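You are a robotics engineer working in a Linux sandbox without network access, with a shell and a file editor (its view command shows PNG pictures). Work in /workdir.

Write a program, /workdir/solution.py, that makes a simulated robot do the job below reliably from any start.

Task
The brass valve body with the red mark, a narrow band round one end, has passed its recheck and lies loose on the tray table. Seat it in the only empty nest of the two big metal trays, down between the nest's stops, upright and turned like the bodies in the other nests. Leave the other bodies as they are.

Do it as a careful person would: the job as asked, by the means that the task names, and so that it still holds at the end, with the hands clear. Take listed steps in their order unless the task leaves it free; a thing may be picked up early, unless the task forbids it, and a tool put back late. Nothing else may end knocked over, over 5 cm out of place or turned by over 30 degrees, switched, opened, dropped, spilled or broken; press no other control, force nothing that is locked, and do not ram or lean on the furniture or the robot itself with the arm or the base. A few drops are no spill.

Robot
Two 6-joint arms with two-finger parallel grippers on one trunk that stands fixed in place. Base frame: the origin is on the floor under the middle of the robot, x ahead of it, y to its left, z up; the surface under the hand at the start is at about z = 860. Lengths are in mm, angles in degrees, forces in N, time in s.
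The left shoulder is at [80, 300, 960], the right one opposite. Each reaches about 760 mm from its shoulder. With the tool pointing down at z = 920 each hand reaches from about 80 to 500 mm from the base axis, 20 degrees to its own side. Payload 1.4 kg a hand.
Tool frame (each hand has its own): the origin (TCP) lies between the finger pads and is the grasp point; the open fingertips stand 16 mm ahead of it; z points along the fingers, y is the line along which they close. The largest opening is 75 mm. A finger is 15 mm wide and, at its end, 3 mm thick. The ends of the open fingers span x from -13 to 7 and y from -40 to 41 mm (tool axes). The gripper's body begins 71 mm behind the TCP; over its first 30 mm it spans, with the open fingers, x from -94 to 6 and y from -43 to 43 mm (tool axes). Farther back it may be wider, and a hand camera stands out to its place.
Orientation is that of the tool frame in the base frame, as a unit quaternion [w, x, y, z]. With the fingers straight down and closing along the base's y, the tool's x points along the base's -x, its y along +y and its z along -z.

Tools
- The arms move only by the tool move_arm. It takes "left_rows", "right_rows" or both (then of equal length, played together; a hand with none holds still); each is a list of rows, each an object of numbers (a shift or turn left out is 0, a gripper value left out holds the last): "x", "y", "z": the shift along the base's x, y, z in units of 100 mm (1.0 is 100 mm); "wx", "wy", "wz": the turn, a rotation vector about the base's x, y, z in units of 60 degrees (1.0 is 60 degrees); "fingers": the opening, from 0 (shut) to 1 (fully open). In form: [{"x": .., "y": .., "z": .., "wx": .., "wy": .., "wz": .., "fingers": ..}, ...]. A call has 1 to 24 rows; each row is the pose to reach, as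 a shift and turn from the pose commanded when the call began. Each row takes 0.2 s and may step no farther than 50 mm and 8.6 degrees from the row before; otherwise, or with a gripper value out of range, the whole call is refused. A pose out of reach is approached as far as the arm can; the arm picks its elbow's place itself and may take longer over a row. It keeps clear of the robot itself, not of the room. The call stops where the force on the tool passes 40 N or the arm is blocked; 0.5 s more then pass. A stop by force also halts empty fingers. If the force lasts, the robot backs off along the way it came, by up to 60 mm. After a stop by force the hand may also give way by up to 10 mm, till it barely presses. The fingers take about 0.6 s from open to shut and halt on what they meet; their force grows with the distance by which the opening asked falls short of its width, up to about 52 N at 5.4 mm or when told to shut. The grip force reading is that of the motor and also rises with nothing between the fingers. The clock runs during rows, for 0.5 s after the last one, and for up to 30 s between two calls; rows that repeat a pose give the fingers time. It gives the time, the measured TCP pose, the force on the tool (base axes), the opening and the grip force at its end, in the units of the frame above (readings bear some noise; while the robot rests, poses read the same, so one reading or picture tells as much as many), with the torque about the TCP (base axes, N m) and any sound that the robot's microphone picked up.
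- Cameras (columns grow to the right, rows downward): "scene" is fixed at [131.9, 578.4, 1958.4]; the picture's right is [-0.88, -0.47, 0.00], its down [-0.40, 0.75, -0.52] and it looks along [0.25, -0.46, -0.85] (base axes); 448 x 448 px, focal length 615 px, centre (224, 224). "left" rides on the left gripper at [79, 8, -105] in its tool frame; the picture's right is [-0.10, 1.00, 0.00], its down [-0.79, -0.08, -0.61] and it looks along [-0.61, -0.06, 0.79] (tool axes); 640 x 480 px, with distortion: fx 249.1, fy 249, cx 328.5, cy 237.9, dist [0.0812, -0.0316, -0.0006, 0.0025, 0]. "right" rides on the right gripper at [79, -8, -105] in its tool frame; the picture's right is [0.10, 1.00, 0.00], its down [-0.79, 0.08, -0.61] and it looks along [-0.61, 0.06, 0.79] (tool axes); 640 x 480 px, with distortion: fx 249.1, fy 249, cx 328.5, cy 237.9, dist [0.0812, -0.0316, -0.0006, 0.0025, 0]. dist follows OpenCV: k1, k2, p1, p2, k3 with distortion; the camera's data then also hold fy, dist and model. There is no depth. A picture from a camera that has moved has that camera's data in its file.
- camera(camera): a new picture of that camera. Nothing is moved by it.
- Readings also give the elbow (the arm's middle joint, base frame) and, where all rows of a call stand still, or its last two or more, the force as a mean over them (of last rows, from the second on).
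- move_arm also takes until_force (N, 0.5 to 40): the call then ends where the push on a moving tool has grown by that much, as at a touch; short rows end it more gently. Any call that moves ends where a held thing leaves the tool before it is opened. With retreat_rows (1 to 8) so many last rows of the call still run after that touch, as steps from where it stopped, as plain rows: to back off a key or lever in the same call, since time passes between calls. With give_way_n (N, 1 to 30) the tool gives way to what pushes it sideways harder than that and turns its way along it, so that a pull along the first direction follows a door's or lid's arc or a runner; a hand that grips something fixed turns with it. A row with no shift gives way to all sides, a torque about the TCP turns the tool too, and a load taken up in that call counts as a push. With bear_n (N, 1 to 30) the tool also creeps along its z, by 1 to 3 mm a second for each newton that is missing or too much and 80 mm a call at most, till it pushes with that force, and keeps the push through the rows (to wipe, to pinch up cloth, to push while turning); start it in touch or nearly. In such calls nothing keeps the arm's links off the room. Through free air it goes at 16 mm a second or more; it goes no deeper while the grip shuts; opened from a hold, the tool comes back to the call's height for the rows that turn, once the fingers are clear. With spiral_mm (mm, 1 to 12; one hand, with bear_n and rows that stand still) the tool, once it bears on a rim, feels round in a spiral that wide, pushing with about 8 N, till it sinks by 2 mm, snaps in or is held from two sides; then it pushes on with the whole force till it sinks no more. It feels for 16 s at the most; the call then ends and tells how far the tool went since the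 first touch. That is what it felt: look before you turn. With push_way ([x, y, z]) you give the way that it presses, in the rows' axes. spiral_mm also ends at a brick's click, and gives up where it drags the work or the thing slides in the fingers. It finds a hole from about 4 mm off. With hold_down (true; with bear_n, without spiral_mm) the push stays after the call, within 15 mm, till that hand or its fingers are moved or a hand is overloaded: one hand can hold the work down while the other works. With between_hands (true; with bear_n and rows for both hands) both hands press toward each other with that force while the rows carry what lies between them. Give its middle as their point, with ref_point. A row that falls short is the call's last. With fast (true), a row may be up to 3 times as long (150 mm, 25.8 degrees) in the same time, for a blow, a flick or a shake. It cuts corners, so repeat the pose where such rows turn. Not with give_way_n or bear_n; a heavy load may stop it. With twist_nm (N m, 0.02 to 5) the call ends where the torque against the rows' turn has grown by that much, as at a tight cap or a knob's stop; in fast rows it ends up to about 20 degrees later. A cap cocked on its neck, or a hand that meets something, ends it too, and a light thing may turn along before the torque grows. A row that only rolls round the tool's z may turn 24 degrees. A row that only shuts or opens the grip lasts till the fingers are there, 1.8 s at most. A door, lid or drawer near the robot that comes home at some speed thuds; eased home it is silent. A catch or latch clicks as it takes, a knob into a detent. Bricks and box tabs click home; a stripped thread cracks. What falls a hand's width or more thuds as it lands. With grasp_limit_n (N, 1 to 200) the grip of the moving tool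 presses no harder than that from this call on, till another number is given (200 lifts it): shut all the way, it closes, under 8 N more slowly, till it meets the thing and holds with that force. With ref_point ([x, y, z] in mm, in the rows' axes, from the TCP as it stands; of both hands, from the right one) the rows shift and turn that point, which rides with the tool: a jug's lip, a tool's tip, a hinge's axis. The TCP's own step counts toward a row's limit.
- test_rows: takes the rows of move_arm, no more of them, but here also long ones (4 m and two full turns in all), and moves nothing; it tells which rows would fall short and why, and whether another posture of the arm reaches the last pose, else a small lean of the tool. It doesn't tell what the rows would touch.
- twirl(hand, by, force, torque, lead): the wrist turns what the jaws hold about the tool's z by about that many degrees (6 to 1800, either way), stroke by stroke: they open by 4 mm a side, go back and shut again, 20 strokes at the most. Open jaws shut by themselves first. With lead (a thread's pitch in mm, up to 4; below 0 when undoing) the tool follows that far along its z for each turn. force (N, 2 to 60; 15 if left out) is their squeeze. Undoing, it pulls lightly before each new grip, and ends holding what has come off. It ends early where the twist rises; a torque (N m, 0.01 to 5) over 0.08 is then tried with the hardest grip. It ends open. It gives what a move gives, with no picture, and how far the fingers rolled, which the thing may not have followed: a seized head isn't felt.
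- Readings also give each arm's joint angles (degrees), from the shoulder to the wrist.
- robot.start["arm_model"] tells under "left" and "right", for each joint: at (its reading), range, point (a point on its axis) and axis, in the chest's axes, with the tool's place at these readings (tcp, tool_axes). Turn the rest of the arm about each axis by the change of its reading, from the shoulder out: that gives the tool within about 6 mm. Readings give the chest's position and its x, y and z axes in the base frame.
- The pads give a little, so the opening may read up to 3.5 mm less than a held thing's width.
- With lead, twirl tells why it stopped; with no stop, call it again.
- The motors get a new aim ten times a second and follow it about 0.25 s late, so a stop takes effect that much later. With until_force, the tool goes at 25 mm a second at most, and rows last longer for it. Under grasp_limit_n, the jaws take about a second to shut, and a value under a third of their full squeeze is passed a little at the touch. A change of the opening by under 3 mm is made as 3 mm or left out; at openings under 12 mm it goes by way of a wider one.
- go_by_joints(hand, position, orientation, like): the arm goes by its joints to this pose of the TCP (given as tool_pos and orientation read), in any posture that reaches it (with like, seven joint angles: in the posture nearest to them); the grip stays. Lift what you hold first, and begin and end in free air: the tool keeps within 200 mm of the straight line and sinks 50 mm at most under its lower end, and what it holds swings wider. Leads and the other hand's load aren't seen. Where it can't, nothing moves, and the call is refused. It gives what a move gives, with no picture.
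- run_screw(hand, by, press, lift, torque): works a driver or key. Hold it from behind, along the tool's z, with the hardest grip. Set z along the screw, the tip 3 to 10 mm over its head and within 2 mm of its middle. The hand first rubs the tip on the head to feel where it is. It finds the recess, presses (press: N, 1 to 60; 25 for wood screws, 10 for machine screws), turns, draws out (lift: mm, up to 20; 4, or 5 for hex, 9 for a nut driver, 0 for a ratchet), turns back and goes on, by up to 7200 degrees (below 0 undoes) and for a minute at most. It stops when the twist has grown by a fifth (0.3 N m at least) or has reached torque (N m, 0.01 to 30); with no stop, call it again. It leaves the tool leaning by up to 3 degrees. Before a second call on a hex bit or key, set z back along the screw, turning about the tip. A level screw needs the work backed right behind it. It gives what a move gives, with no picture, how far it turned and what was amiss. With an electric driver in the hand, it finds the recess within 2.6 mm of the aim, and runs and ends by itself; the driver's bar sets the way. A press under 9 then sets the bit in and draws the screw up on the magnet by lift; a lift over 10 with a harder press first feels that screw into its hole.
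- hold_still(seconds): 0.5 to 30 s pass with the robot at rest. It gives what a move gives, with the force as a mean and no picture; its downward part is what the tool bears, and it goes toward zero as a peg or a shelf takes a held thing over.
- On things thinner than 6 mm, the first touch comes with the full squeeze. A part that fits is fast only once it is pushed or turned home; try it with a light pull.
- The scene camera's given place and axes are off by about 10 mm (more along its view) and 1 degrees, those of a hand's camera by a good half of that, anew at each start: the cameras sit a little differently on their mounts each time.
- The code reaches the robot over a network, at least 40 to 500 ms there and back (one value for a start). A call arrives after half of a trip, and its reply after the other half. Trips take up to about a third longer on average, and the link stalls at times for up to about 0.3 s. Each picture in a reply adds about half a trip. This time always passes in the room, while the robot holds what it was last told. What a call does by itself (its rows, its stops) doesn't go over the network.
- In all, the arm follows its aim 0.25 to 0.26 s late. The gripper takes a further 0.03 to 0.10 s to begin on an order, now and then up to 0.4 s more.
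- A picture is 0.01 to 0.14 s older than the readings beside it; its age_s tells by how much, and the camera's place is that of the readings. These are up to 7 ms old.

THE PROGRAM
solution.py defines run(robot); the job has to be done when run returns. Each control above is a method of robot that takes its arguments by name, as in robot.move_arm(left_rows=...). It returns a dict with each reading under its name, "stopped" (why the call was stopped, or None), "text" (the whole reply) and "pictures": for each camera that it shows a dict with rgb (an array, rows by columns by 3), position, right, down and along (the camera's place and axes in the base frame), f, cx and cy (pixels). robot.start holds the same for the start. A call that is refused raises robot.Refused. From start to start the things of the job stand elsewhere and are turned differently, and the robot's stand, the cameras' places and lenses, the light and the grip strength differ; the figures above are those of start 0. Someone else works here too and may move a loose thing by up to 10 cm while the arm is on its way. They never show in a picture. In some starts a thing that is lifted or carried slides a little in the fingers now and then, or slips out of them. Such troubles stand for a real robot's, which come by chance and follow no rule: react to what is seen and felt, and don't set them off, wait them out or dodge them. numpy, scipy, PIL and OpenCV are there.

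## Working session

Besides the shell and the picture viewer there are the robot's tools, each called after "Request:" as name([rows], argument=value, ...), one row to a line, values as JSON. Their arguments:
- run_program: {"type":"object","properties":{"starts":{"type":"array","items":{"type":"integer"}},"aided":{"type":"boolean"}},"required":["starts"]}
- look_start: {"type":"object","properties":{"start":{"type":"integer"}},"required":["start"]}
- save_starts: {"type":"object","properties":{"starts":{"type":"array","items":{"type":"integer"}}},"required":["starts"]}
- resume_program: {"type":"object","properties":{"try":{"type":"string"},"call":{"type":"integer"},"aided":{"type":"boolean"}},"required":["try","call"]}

Start 0 reads:
clock: 0.0
left_tool_pos: [397.5, 299.5, 886.1]
left_orientation: [0.002, 0.005, 1.0, 0.004]
left_ft_force: [0.1, -0.1, 0.1]
left_moment: [-0.02, -0.02, -0.02]
left_gripper_width: 75.0
left_grasp_force: 0.1
left_joint angles: [0.3, 26.6, 0.0, 93.1, 60.0, 90.4, -0.3]
left_elbow: [198.0, 299.1, 1195.9]
right_tool_pos: [398.2, -299.2, 885.4]
right_orientation: [0.004, -0.005, 1.0, -0.003]
right_ft_force: [0.1, -0.4, 0.0]
right_moment: [-0.02, -0.03, 0.01]
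right_gripper_width: 75.0
right_grasp_force: 0.2
right_joint angles: [0.3, 26.6, 0.0, 93.2, 59.8, 90.4, -0.2]
right_elbow: [198.1, -298.9, 1196.1]
chest position: [-0.0, 0.1, 960.1]
chest axes: [[1.0, 0.0, 0.0], [0.0, 1.0, 0.0], [0.0, 0.0, 1.0]]
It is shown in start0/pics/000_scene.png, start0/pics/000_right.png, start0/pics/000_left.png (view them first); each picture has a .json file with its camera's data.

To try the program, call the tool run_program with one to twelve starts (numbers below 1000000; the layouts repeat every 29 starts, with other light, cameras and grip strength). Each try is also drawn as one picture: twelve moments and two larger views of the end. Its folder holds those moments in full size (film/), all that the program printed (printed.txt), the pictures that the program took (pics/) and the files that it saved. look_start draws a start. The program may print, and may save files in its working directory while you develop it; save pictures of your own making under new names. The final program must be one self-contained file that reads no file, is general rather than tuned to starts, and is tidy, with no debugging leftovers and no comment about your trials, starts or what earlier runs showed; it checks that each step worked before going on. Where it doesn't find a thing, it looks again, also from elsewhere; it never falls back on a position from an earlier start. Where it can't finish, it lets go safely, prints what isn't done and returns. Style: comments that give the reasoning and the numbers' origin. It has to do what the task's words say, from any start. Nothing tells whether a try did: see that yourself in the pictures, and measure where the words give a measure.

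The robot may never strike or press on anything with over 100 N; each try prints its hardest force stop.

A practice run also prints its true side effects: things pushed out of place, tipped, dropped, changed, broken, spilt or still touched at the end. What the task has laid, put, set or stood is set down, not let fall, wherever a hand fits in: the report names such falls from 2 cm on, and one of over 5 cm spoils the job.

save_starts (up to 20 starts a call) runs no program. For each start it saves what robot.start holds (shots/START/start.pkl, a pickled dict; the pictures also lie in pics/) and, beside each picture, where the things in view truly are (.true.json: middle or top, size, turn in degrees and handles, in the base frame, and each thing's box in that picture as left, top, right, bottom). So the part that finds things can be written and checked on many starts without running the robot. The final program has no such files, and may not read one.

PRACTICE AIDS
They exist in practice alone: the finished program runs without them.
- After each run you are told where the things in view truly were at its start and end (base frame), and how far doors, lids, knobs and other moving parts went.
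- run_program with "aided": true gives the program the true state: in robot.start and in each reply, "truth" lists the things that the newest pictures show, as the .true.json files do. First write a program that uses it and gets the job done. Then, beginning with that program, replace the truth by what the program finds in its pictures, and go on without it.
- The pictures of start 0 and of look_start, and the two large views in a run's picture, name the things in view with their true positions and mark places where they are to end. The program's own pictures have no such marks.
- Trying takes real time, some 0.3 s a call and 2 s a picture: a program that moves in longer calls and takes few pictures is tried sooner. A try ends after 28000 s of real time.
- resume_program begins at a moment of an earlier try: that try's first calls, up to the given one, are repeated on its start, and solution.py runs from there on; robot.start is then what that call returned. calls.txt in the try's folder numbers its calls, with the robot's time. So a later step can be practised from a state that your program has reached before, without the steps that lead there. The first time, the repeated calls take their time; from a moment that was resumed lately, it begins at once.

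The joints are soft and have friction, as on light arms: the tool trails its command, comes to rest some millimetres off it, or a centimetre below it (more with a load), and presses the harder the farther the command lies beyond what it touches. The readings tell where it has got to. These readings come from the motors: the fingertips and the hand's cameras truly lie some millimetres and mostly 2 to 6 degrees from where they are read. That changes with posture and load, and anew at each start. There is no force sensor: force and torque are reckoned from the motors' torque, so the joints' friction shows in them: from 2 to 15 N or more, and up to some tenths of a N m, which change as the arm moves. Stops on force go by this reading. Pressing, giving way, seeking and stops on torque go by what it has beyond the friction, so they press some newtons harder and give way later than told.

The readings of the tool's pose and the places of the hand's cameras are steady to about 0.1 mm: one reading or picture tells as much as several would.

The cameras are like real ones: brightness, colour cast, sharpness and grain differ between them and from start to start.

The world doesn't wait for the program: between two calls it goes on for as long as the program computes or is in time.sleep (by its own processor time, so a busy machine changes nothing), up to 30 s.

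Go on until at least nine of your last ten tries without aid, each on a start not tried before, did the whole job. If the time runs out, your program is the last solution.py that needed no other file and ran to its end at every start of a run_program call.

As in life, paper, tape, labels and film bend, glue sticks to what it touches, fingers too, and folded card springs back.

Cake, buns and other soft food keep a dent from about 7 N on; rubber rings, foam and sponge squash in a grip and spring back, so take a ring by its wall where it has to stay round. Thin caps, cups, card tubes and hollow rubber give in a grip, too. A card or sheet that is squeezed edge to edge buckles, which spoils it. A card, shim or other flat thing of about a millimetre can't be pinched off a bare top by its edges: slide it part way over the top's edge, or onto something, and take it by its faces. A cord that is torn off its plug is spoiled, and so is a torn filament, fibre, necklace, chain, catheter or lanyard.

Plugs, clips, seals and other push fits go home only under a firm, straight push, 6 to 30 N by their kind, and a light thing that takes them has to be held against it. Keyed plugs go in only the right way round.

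```bash
cd /workdir; ls -laR . | head -50; cat start0/pics/*.json; nproc; python3 -V
```

```text
.:
total 16
drwxr-xr-x  4 agent agent 4096 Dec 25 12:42 .
drwxr-xr-x 22 root  root  4096 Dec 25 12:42 ..
drwxr-xr-x  2 agent agent 4096 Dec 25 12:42 pics
drwxr-xr-x  3 agent agent 4096 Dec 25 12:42 start0

./pics:
total 8
drwxr-xr-x 2 agent agent 4096 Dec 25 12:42 .
drwxr-xr-x 4 agent agent 4096 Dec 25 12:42 ..

./start0:
total 12
drwxr-xr-x 3 agent agent 4096 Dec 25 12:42 .
drwxr-xr-x 4 agent agent 4096 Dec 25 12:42 ..
drwxr-xr-x 2 agent agent 4096 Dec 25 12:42 pics

./start0/pics:
total 1188
drwxr-xr-x 2 agent agent   4096 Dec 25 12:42 .
drwxr-xr-x 3 agent agent   4096 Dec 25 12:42 ..
-rw-r--r-- 1 agent agent    274 Jan  1  1970 000_left.json
-rw-r--r-- 1 agent agent 443505 Jan  1  1970 000_left.png
-rw-r--r-- 1 agent agent    276 Jan  1  1970 000_right.json
-rw-r--r-- 1 agent agent 396368 Jan  1  1970 000_right.png
-rw-r--r-- 1 agent agent    196 Jan  1  1970 000_scene.json
-rw-r--r-- 1 agent agent 349259 Jan  1  1970 000_scene.png
{"position": [317.8, 308.0, 991.0], "right": [0.107, 0.9942, 0.0066], "down": [0.7841, -0.0884, 0.6144], "along": [0.6115, -0.0606, -0.7889], "f": 249.1, "cx": 328.5, "cy": 237.9, "fy": 249.0, "dist": [0.0812, -0.0316, -0.0006, 0.0025, 0], "model": "radial", "age_s": 0.042}{"position": [318.6, -307.3, 989.6], "right": [-0.1075, 0.9942, -0.0071], "down": [0.7823, 0.0889, 0.6166], "along": [0.6136, 0.0607, -0.7873], "f": 249.1, "cx": 328.5, "cy": 237.9, "fy": 249.0, "dist": [0.0812, -0.0316, -0.0006, 0.0025, 0], "model": "radial", "age_s": 0.046}{"position": [131.9, 578.4, 1958.4], "right": [-0.8825, -0.4704, 0.0], "down": [-0.401, 0.7523, -0.5228], "along": [0.2459, -0.4614, -0.8525], "f": 615.4, "cx": 224.0, "cy": 224.0, "age_s": 0.021}2
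Python 3.13.15
```

View /workdir/start0/pics/000_scene.png

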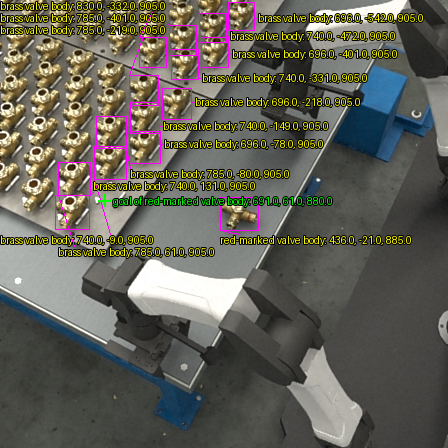

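View /workdir/start0/pics/000_right.png

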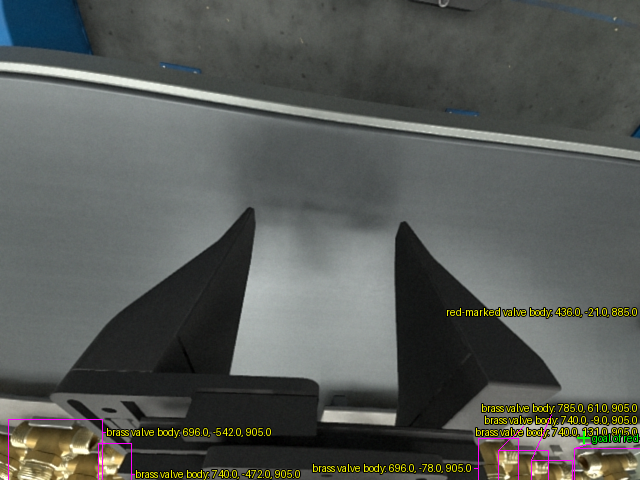

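View /workdir/start0/pics/000_left.png

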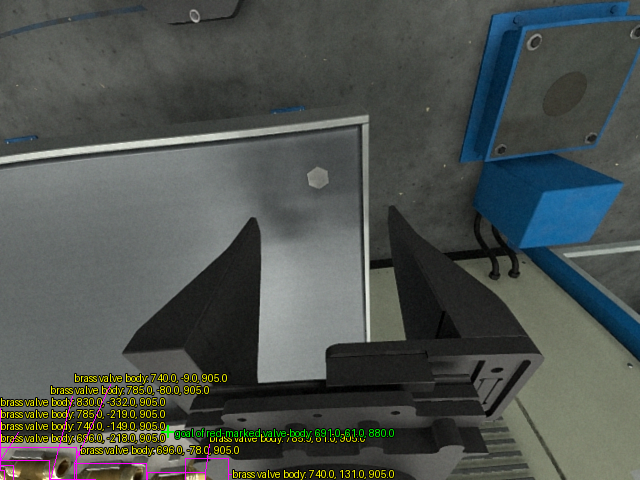

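Request:
save_starts(starts=[0,1,2,3,4,5,6,7,8,9,10,11,12,13,14,15,16,17,18,19])

```text
shots/0: start.pkl, pics/000_scene.true.json, pics/000_right.true.json, pics/000_left.true.json
shots/1: start.pkl, pics/000_scene.true.json, pics/000_right.true.json, pics/000_left.true.json
shots/2: start.pkl, pics/000_scene.true.json, pics/000_right.true.json, pics/000_left.true.json
shots/3: start.pkl, pics/000_scene.true.json, pics/000_right.true.json, pics/000_left.true.json
shots/4: start.pkl, pics/000_scene.true.json, pics/000_right.true.json, pics/000_left.true.json
shots/5: start.pkl, pics/000_scene.true.json, pics/000_right.true.json, pics/000_left.true.json
shots/6: start.pkl, pics/000_scene.true.json, pics/000_right.true.json, pics/000_left.true.json
shots/7: start.pkl, pics/000_scene.true.json, pics/000_right.true.json, pics/000_left.true.json
shots/8: start.pkl, pics/000_scene.true.json, pics/000_right.true.json, pics/000_left.true.json
shots/9: start.pkl, pics/000_scene.true.json, pics/000_right.true.json, pics/000_left.true.json
shots/10: start.pkl, pics/000_scene.true.json, pics/000_right.true.json, pics/000_left.true.json
shots/11: start.pkl, pics/000_scene.true.json, pics/000_right.true.json, pics/000_left.true.json
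shots/12: start.pkl, pics/000_scene.true.json, pics/000_right.true.json, pics/000_left.true.json
shots/13: start.pkl, pics/000_scene.true.json, pics/000_right.true.json, pics/000_left.true.json
shots/14: start.pkl, pics/000_scene.true.json, pics/000_right.true.json, pics/000_left.true.json
shots/15: start.pkl, pics/000_scene.true.json, pics/000_right.true.json, pics/000_left.true.json
shots/16: start.pkl, pics/000_scene.true.json, pics/000_right.true.json, pics/000_left.true.json
shots/17: start.pkl, pics/000_scene.true.json, pics/000_right.true.json, pics/000_left.true.json
shots/18: start.pkl, pics/000_scene.true.json, pics/000_right.true.json, pics/000_left.true.json
shots/19: start.pkl, pics/000_scene.true.json, pics/000_right.true.json, pics/000_left.true.json
```

Request:
look_start(start=1)

```text
clock: 0.0
left_tool_pos: [396.6, 303.1, 885.8]
left_orientation: [-0.001, 0.001, 1.0, 0.004]
left_ft_force: [-0.2, 0.2, 0.0]
left_moment: [-0.01, -0.03, 0.0]
left_gripper_width: 75.0
left_grasp_force: 0.0
left_joint angles: [-0.2, 26.7, 0.0, 93.1, 60.3, 90.5, -0.3]
left_elbow: [199.1, 301.1, 1196.1]
right_tool_pos: [397.5, -302.8, 885.2]
right_orientation: [0.002, 0.0, 1.0, -0.003]
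right_ft_force: [0.2, 0.4, 0.6]
right_moment: [0.06, -0.02, 0.02]
right_gripper_width: 75.0
right_grasp_force: 0.0
right_joint angles: [-0.3, 26.7, 0.0, 93.3, 59.9, 90.3, -0.3]
right_elbow: [198.9, -300.9, 1196.1]
chest position: [0.1, -0.1, 960.0]
chest axes: [[1.0, 0.0, 0.0], [0.0, 1.0, 0.0], [0.0, 0.0, 1.0]]
pictures: runs/002_start1/pics/000_scene.png, runs/002_start1/pics/000_right.png, runs/002_start1/pics/000_left.png
```

Request:
save_starts(starts=[20,21,22,23,24,25,26,27,28])

```text
shots/20: start.pkl, pics/000_scene.true.json, pics/000_right.true.json, pics/000_left.true.json
shots/21: start.pkl, pics/000_scene.true.json, pics/000_right.true.json, pics/000_left.true.json
shots/22: start.pkl, pics/000_scene.true.json, pics/000_right.true.json, pics/000_left.true.json
shots/23: start.pkl, pics/000_scene.true.json, pics/000_right.true.json, pics/000_left.true.json
shots/24: start.pkl, pics/000_scene.true.json, pics/000_right.true.json, pics/000_left.true.json
shots/25: start.pkl, pics/000_scene.true.json, pics/000_right.true.json, pics/000_left.true.json
shots/26: start.pkl, pics/000_scene.true.json, pics/000_right.true.json, pics/000_left.true.json
shots/27: start.pkl, pics/000_scene.true.json, pics/000_right.true.json, pics/000_left.true.json
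shots/28: start.pkl, pics/000_scene.true.json, pics/000_right.true.json, pics/000_left.true.json
```

```bash
cd /workdir; ls -R shots/0; cat shots/0/pics/000_scene.true.json | head -c 5000; python3 -c "
import pickle
s=pickle.load(open('shots/0/start.pkl','rb'))
for k,v in s.items():
    if k=='pictures':
        for c,p in v.items(): print(c,{a:(b if a!='rgb' else b.shape) for a,b in p.items()})
    else: print(k,v)
"
```

```text
shots/0:
pics
start.pkl

shots/0/pics:
000_left.json
000_left.png
000_left.true.json
000_right.json
000_right.png
000_right.true.json
000_scene.json
000_scene.png
000_scene.true.json
{"time_s": 0.0, "things": [{"name": "red-marked valve body", "centre": [436.0, -21.0, 885.0], "size": [76.0, 51.0, 51.0], "yaw": -179.0, "tilt": 0, "foot_top_z": [860.0, 911.0], "box": [220, 197, 258, 230]}, {"name": "empty tray nest", "top": [691.0, 61.0, 880.0], "size": [84.0, 68.0], "yaw": 90.0}, {"name": "brass valve body", "centre": [696.0, -218.0, 905.0], "size": [76.0, 51.0, 51.0], "yaw": 92.0, "tilt": 0, "foot_top_z": [880.0, 931.0], "box": [162, 88, 191, 119]}, {"name": "brass valve body", "centre": [696.0, -401.0, 905.0], "size": [76.0, 51.0, 51.0], "yaw": 90.0, "tilt": 0, "foot_top_z": [880.0, 931.0], "box": [201, 37, 228, 67]}, {"name": "brass valve body", "centre": [740.0, -331.0, 905.0], "size": [76.0, 51.0, 51.0], "yaw": 91.0, "tilt": 0, "foot_top_z": [880.0, 931.0], "box": [171, 49, 198, 79]}, {"name": "brass valve body", "centre": [696.0, -78.0, 905.0], "size": [76.0, 51.0, 51.0], "yaw": 91.0, "tilt": 0, "foot_top_z": [880.0, 931.0], "box": [129, 131, 160, 163]}, {"name": "brass valve body", "centre": [740.0, -149.0, 905.0], "size": [76.0, 51.0, 51.0], "yaw": 89.0, "tilt": 0, "foot_top_z": [880.0, 931.0], "box": [130, 102, 159, 133]}, {"name": "brass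 valve body", "centre": [740.0, 131.0, 905.0], "size": [76.0, 51.0, 51.0], "yaw": 92.0, "tilt": 0, "foot_top_z": [880.0, 931.0], "box": [55, 195, 89, 229]}, {"name": "brass valve body", "centre": [740.0, -472.0, 905.0], "size": [76.0, 51.0, 51.0], "yaw": 89.0, "tilt": 0, "foot_top_z": [880.0, 931.0], "box": [199, 13, 226, 42]}, {"name": "brass valve body", "centre": [696.0, -542.0, 905.0], "size": [76.0, 51.0, 51.0], "yaw": 88.0, "tilt": 0, "foot_top_z": [880.0, 931.0], "box": [228, 2, 254, 30]}, {"name": "brass valve body", "centre": [785.0, -219.0, 905.0], "size": [76.0, 51.0, 51.0], "yaw": 88.0, "tilt": 0, "foot_top_z": [880.0, 931.0], "box": [129, 75, 158, 105]}, {"name": "brass valve body", "centre": [785.0, -401.0, 905.0], "size": [76.0, 51.0, 51.0], "yaw": 92.0, "tilt": 0, "foot_top_z": [880.0, 931.0], "box": [169, 25, 196, 55]}, {"name": "brass valve body", "centre": [830.0, -332.0, 905.0], "size": [76.0, 51.0, 51.0], "yaw": 91.0, "tilt": 0, "foot_top_z": [880.0, 931.0], "box": [139, 37, 166, 67]}, {"name": "brass valve body", "centre": [785.0, -80.0, 905.0], "size": [76.0, 51.0, 51.0], "yaw": 89.0, "tilt": 0, "foot_top_z": [880.0, 931.0], "box": [96, 116, 126, 148]}, {"name": "brass valve body", "centre": [740.0, -9.0, 905.0], "size": [76.0, 51.0, 51.0], "yaw": 91.0, "tilt": 0, "foot_top_z": [880.0, 931.0], "box": [94, 146, 126, 179]}, {"name": "brass valve body", "centre": [785.0, 61.0, 905.0], "size": [76.0, 51.0, 51.0], "yaw": 91.0, "tilt": 0, "foot_top_z": [880.0, 931.0], "box": [58, 162, 90, 195]}]}stopped None
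text clock: 0.0
left_tool_pos: [397.5, 299.5, 886.1]
left_orientation: [0.002, 0.005, 1.0, 0.004]
left_ft_force: [0.1, -0.1, 0.1]
left_moment: [-0.02, -0.02, -0.02]
left_gripper_width: 75.0
left_grasp_force: 0.1
left_joint angles: [0.3, 26.6, 0.0, 93.1, 60.0, 90.4, -0.3]
left_elbow: [198.0, 299.1, 1195.9]
right_tool_pos: [398.2, -299.2, 885.4]
right_orientation: [0.004, -0.005, 1.0, -0.003]
right_ft_force: [0.1, -0.4, 0.0]
right_moment: [-0.02, -0.03, 0.01]
right_gripper_width: 75.0
right_grasp_force: 0.2
right_joint angles: [0.3, 26.6, 0.0, 93.2, 59.8, 90.4, -0.2]
right_elbow: [198.1, -298.9, 1196.1]
chest position: [-0.0, 0.1, 960.1]
chest axes: [[1.0, 0.0, 0.0], [0.0, 1.0, 0.0], [0.0, 0.0, 1.0]]
clock 0.0
left_tool_pos [397.5, 299.5, 886.1]
left_orientation [0.002, 0.005, 1.0, 0.004]
left_ft_force [0.1, -0.1, 0.1]
left_moment [-0.02, -0.02, -0.02]
left_gripper_width 75.0
left_grasp_force 0.1
left_joint angles [0.3, 26.6, 0.0, 93.1, 60.0, 90.4, -0.3]
left_elbow [198.0, 299.1, 1195.9]
right_tool_pos [398.2, -299.2, 885.4]
right_orientation [0.004, -0.005, 1.0, -0.003]
right_ft_force [0.1, -0.4, 0.0]
right_moment [-0.02, -0.03, 0.01]
right_gripper_width 75.0
right_grasp_force 0.2
right_joint angles [0.3, 26.6, 0.0, 93.2, 59.8, 90.4, -0.2]
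right_elbow [198.1, -298.9, 1196.1]
chest position [-0.0, 0.1, 960.1]
chest axes [[1.0, 0.0, 0.0], [0.0, 1.0, 0.0], [0.0, 0.0, 1.0]]
scene {'position': array([ 131.9,  578.4, 1958.4]), 'right': array([-0.8825, -0.4704,  0.    ]), 'down': array([-0.401 ,  0.7523, -0.5228]), 'along': array([ 0.2459, -0.4614, -0.8525]), 'f': 615.4, 'cx': 224.0, 'cy': 224.0, 'age_s': 0.021, 'rgb': (448, 448, 3)}
right {'position': array([ 318.6, -307.3,  989.6]), 'right': array([-0.1075,  0.9942, -0.0071]), 'down': array([0.7823, 0.0889, 0.6166]), 'along': array([ 0.6136,  0.0607, -0.7873]), 'f': 249.1, 'cx': 328.5, 'cy': 237.9, 'fy': 249.0, 'dist': array([ 0.0812, -0.0316, -0.0006,  0.0025,  0.    ]), 'model': 'radial', 'age_s': 0.046, 'rgb': (480, 640, 3)}
left {'position': array([317.8, 308. , 991. ]), 'right': array([0.107 , 0.9942, 0.0066]), 'down': array([ 0.7841, -0.0884,  0.6144]), 'along': array([ 0.6115, -0.0606, -0.7889]), 'f': 249.1, 'cx': 328.5, 'cy': 237.9, 'fy': 249.0, 'dist': array([ 0.0812, -0.0316, -0.0006,  0.0025,  0.    ]), 'model': 'radial', 'age_s': 0.042, 'rgb': (480, 640, 3)}
arm_model {'left': {'at': [0.32, 26.61, 0.0, 93.15, 60.03, 90.37, -0.25], 'range': [[-148.0, 173.0], [-88.0, 118.0], [0.0, 0.0], [2.0, 175.0], [-88.0, 88.0], [2.0, 178.0], [-118.0, 118.0]], 'point': [[60.0, 300.0, -40.9], [80.0, 299.9, 0.0], [80.0, 299.9, 0.0], [198.2, 299.2, 236.0], [440.7, 297.8, 166.5], [480.5, 297.6, 92.7], [441.1, 298.1, 57.2]], 'axis': [[0.0, 0.0, -1.0], [0.0056, 1.0, 0.0], [0.0, 0.0, 0.0], [0.0056, 1.0, 0.0], [0.0056, 1.0, 0.0], [1.0, -0.0056, 0.0036], [-0.0037, -0.0064, 1.0]], 'slides': [False, False, False, False, False, False, False], 'tcp': [397.6, 299.4, -73.9], 'tool_axes': [[-0.9999, 0.01, -0.0036], [0.01, 0.9999, 0.0065], [0.0037, 0.0064, -1.0]]}, 'right': {'at':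 [0.32, 26.65, 0.0, 93.22, 59.77, 90.36, -0.24], 'range': [[-148.0, 173.0], [-88.0, 118.0], [0.0, 0.0], [2.0, 175.0], [-88.0, 88.0], [2.0, 178.0], [-118.0, 118.0]], 'point': [[60.0, -300.0, -40.9], [80.0, -299.9, 0.0], [80.0, -299.9, 0.0], [198.4, -299.2, 236.0], [440.7, -297.8, 166.0], [480.7, -297.6, 92.3], [441.4, -298.1, 56.7]], 'axis': [[0.0, 0.0, 1.0], [-0.0056, 1.0, 0.0], [0.0, 0.0, 0.0], [-0.0056, 1.0, 0.0], [-0.0056, 1.0, 0.0], [-1.0, -0.0056, -0.0064], [0.0064, -0.0063, -1.0]], 'slides': [False, False, False, False, False, False, False], 'tcp': [398.3, -299.3, -74.6], 'tool_axes': [[-0.9999, -0.0098, -0.0064], [-0.0097, 0.9999, -0.0064], [0.0064, -0.0063, -1.0]]}}
```

```bash
cd /workdir; mkdir -p dev; python3 -c "
import json,pickle,numpy as np,cv2
ims=[]
for i in range(29):
    t=json.load(open(f'shots/{i}/pics/000_scene.true.json'))['things']
    s=pickle.load(open(f'shots/{i}/start.pkl','rb'))
    print(i,[ {k:v for k,v in a.items() if k not in ('name','size')} for a in t if a['name']!='brass valve body'], set(round(a['yaw']/10)*10 for a in t if a['name']=='brass valve body'), s['pictures']['scene']['position'], s['left_tool_pos'])
    im=s['pictures']['scene']['rgb'].copy(); cv2.putText(im,str(i),(400,440),0,0.8,(255,0,0),2); ims.append(im)
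ims+= [ims[0]*0]*7
for k in range(3):
    g=np.vstack([np.hstack(ims[k*12+r*4:k*12+r*4+4]) for r in range(3)])
    cv2.imwrite(f'dev/sheet{k}.png',g[...,::-1])
im=pickle.load(open('shots/0/start.pkl','rb'))['pictures']['scene']['rgb']
cv2.imwrite('dev/a.png',cv2.resize(im,None,fx=3,fy=3,interpolation=cv2.INTER_CUBIC)[...,::-1])
"
```

```text
0 [{'centre': [436.0, -21.0, 885.0], 'yaw': -179.0, 'tilt': 0, 'foot_top_z': [860.0, 911.0], 'box': [220, 197, 258, 230]}, {'top': [691.0, 61.0, 880.0], 'yaw': 90.0}] {90} [ 131.9  578.4 1958.4] [397.5, 299.5, 886.1]
1 [{'centre': [459.0, -65.0, 885.0], 'yaw': 47.0, 'tilt': 0, 'foot_top_z': [860.0, 911.0], 'box': [188, 238, 214, 273]}, {'top': [741.0, 11.0, 880.0], 'yaw': 90.0}] {90} [1009.7  696.1 1783. ] [396.6, 303.1, 885.8]
2 [{'centre': [451.0, -78.0, 885.0], 'yaw': -55.0, 'tilt': 0, 'foot_top_z': [860.0, 911.0], 'box': [177, 254, 227, 295]}, {'top': [641.0, 11.0, 880.0], 'yaw': 90.0}] {90} [ 708.   551.4 1529.8] [398.4, 303.1, 887.4]
3 [{'centre': [471.0, -125.0, 885.0], 'yaw': 67.0, 'tilt': 0, 'foot_top_z': [860.0, 911.0], 'box': [220, 193, 253, 222]}, {'top': [691.0, 11.0, 880.0], 'yaw': 90.0}] {90} [  80.   665.6 1871.8] [393.9, 300.0, 891.0]
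4 [{'centre': [428.0, -16.0, 885.0], 'yaw': -139.0, 'tilt': 0, 'foot_top_z': [860.0, 911.0], 'box': [177, 302, 229, 351]}, {'top': [641.0, 11.0, 880.0], 'yaw': 90.0}] {90} [  62.4  397.6 1603.7] [398.7, 302.3, 887.9]
5 [{'centre': [441.0, 19.0, 885.0], 'yaw': 78.0, 'tilt': 0, 'foot_top_z': [860.0, 911.0], 'box': [221, 223, 248, 258]}, {'top': [691.0, 61.0, 880.0], 'yaw': 90.0}] {90} [ 184.8 -632.2 1941.9] [396.9, 303.1, 885.9]
6 [{'centre': [500.0, -42.0, 885.0], 'yaw': 72.0, 'tilt': 0, 'foot_top_z': [860.0, 911.0], 'box': [180, 198, 218, 234]}, {'top': [641.0, 11.0, 880.0], 'yaw': 90.0}] {90} [ 217.4  463.9 1626.7] [395.9, 302.9, 886.7]
7 [{'centre': [432.0, 33.0, 885.0], 'yaw': 175.0, 'tilt': 0, 'foot_top_z': [860.0, 911.0], 'box': [195, 201, 235, 229]}, {'top': [691.0, -39.0, 880.0], 'yaw': 90.0}] {90} [ 258.6 -458.5 1644.8] [398.6, 299.7, 886.2]
8 [{'centre': [368.0, -132.0, 885.0], 'yaw': -155.0, 'tilt': 0, 'foot_top_z': [860.0, 911.0], 'box': [222, 281, 265, 320]}, {'top': [641.0, -39.0, 880.0], 'yaw': 90.0}] {90} [ 133.3  423.6 1631.9] [396.7, 297.1, 891.6]
9 [{'centre': [496.0, -75.0, 885.0], 'yaw': -154.0, 'tilt': 0, 'foot_top_z': [860.0, 911.0], 'box': [205, 181, 244, 217]}, {'top': [691.0, 11.0, 880.0], 'yaw': 90.0}] {90} [ 184.2  478.3 1590.9] [398.0, 301.8, 888.5]
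10 [{'centre': [521.0, -70.0, 885.0], 'yaw': -78.0, 'tilt': 0, 'foot_top_z': [860.0, 911.0], 'box': [264, 235, 305, 272]}, {'top': [641.0, 11.0, 880.0], 'yaw': 90.0}] {90} [ 161.8 -455.1 1604.1] [396.6, 302.4, 885.5]
11 [{'centre': [341.0, -95.0, 885.0], 'yaw': -116.0, 'tilt': 0, 'foot_top_z': [860.0, 911.0], 'box': [237, 307, 271, 345]}, {'top': [641.0, -39.0, 880.0], 'yaw': 90.0}] {90} [-126.9 -390.7 1967.6] [398.0, 300.9, 885.9]
12 [{'centre': [385.0, 60.0, 885.0], 'yaw': -41.0, 'tilt': 0, 'foot_top_z': [860.0, 911.0], 'box': [240, 250, 265, 276]}, {'top': [641.0, 11.0, 880.0], 'yaw': 90.0}] {90} [1730.9 -107.2 1800.2] [396.6, 300.5, 885.7]
13 [{'centre': [528.0, -28.0, 885.0], 'yaw': 98.0, 'tilt': 0, 'foot_top_z': [860.0, 911.0], 'box': [155, 251, 203, 296]}, {'top': [641.0, 111.0, 880.0], 'yaw': 90.0}] {90} [ 839.6  484.9 1541.9] [397.0, 302.9, 886.3]
14 [{'centre': [399.0, 70.0, 885.0], 'yaw': -60.0, 'tilt': 0, 'foot_top_z': [860.0, 911.0], 'box': [204, 209, 232, 234]}, {'top': [641.0, 61.0, 880.0], 'yaw': 90.0}] {90} [-170.  -820.3 2193.2] [396.4, 300.8, 886.6]
15 [{'centre': [455.0, -25.0, 885.0], 'yaw': 22.0, 'tilt': 0, 'foot_top_z': [860.0, 911.0], 'box': [208, 311, 253, 360]}, {'top': [691.0, 11.0, 880.0], 'yaw': 90.0}] {90} [ 149.3 -341.2 1674.8] [396.9, 299.4, 885.8]
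16 [{'centre': [494.0, -28.0, 885.0], 'yaw': -113.0, 'tilt': 0, 'foot_top_z': [860.0, 911.0], 'box': [240, 209, 271, 250]}, {'top': [641.0, 11.0, 880.0], 'yaw': 90.0}] {90} [ 197.2 -463.2 1614.5] [397.4, 302.7, 885.9]
17 [{'centre': [445.0, 12.0, 885.0], 'yaw': -81.0, 'tilt': 0, 'foot_top_z': [860.0, 911.0], 'box': [232, 214, 270, 252]}, {'top': [641.0, 11.0, 880.0], 'yaw': 90.0}] {90} [ 195.6 -513.4 1577.4] [398.7, 301.4, 886.4]
18 [{'centre': [502.0, 67.0, 885.0], 'yaw': 109.0, 'tilt': 0, 'foot_top_z': [860.0, 911.0], 'box': [246, 260, 286, 296]}, {'top': [641.0, 11.0, 880.0], 'yaw': 90.0}] {90} [1445.3  -94.5 1596. ] [398.2, 302.9, 887.7]
19 [{'centre': [448.0, -59.0, 885.0], 'yaw': -124.0, 'tilt': 0, 'foot_top_z': [860.0, 911.0], 'box': [190, 273, 231, 300]}, {'top': [641.0, 111.0, 880.0], 'yaw': 90.0}] {90} [1303.3 -468.2 1603. ] [397.5, 301.9, 884.4]
20 [{'centre': [453.0, -147.0, 885.0], 'yaw': 140.0, 'tilt': 0, 'foot_top_z': [860.0, 911.0], 'box': [234, 167, 264, 198]}, {'top': [691.0, 11.0, 880.0], 'yaw': 90.0}] {90} [ 156.2  590.4 1959.7] [397.6, 300.6, 887.1]
21 [{'centre': [392.0, 56.0, 885.0], 'yaw': -170.0, 'tilt': 0, 'foot_top_z': [860.0, 911.0], 'box': [266, 248, 302, 292]}, {'top': [641.0, 61.0, 880.0], 'yaw': 90.0}] {90} [ 813.6  186.5 1677.7] [397.0, 297.7, 885.5]
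22 [{'centre': [514.0, -180.0, 885.0], 'yaw': 36.0, 'tilt': 0, 'foot_top_z': [860.0, 911.0], 'box': [156, 215, 196, 256]}, {'top': [658.0, 108.0, 880.0], 'yaw': 135.0}] {130, 140} [ 754.2  605.  1473. ] [398.5, 297.4, 885.5]
23 [{'centre': [409.0, -42.0, 885.0], 'yaw': 106.0, 'tilt': 0, 'foot_top_z': [860.0, 911.0], 'box': [208, 271, 254, 316]}, {'top': [641.0, 11.0, 880.0], 'yaw': 90.0}] {90} [ 709.4  589.6 1452.1] [399.4, 300.4, 886.6]
24 [{'centre': [444.0, -14.0, 885.0], 'yaw': 10.0, 'tilt': 0, 'foot_top_z': [860.0, 911.0], 'box': [203, 225, 241, 265]}, {'top': [691.0, -39.0, 880.0], 'yaw': 90.0}] {90} [1046.3 -222.3 1509.8] [395.9, 303.4, 886.2]
25 [{'centre': [499.0, 125.0, 885.0], 'yaw': 2.0, 'tilt': 0, 'foot_top_z': [860.0, 911.0], 'box': [206, 204, 240, 235]}, {'top': [641.0, 61.0, 880.0], 'yaw': 90.0}] {90} [ -35.6 -669.5 1806.1] [399.0, 297.4, 885.5]
26 [{'centre': [413.0, -29.0, 885.0], 'yaw': 59.0, 'tilt': 0, 'foot_top_z': [860.0, 911.0], 'box': [210, 233, 249, 261]}, {'top': [641.0, 61.0, 880.0], 'yaw': 90.0}] {90} [ -90.   614.8 1841. ] [398.1, 300.5, 886.2]
27 [{'centre': [467.0, 72.0, 885.0], 'yaw': -168.0, 'tilt': 0, 'foot_top_z': [860.0, 911.0], 'box': [221, 253, 264, 295]}, {'top': [641.0, 11.0, 880.0], 'yaw': 90.0}] {90} [ 934.2 -246.5 1602.4] [398.9, 299.1, 886.2]
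28 [{'centre': [619.0, -147.0, 885.0], 'yaw': -35.0, 'tilt': 0, 'foot_top_z': [860.0, 911.0], 'box': [111, 199, 159, 237]}, {'top': [658.0, 178.0, 880.0], 'yaw': 135.0}] {140} [ 595.5  542.1 1628.8] [396.5, 297.8, 885.3]
```

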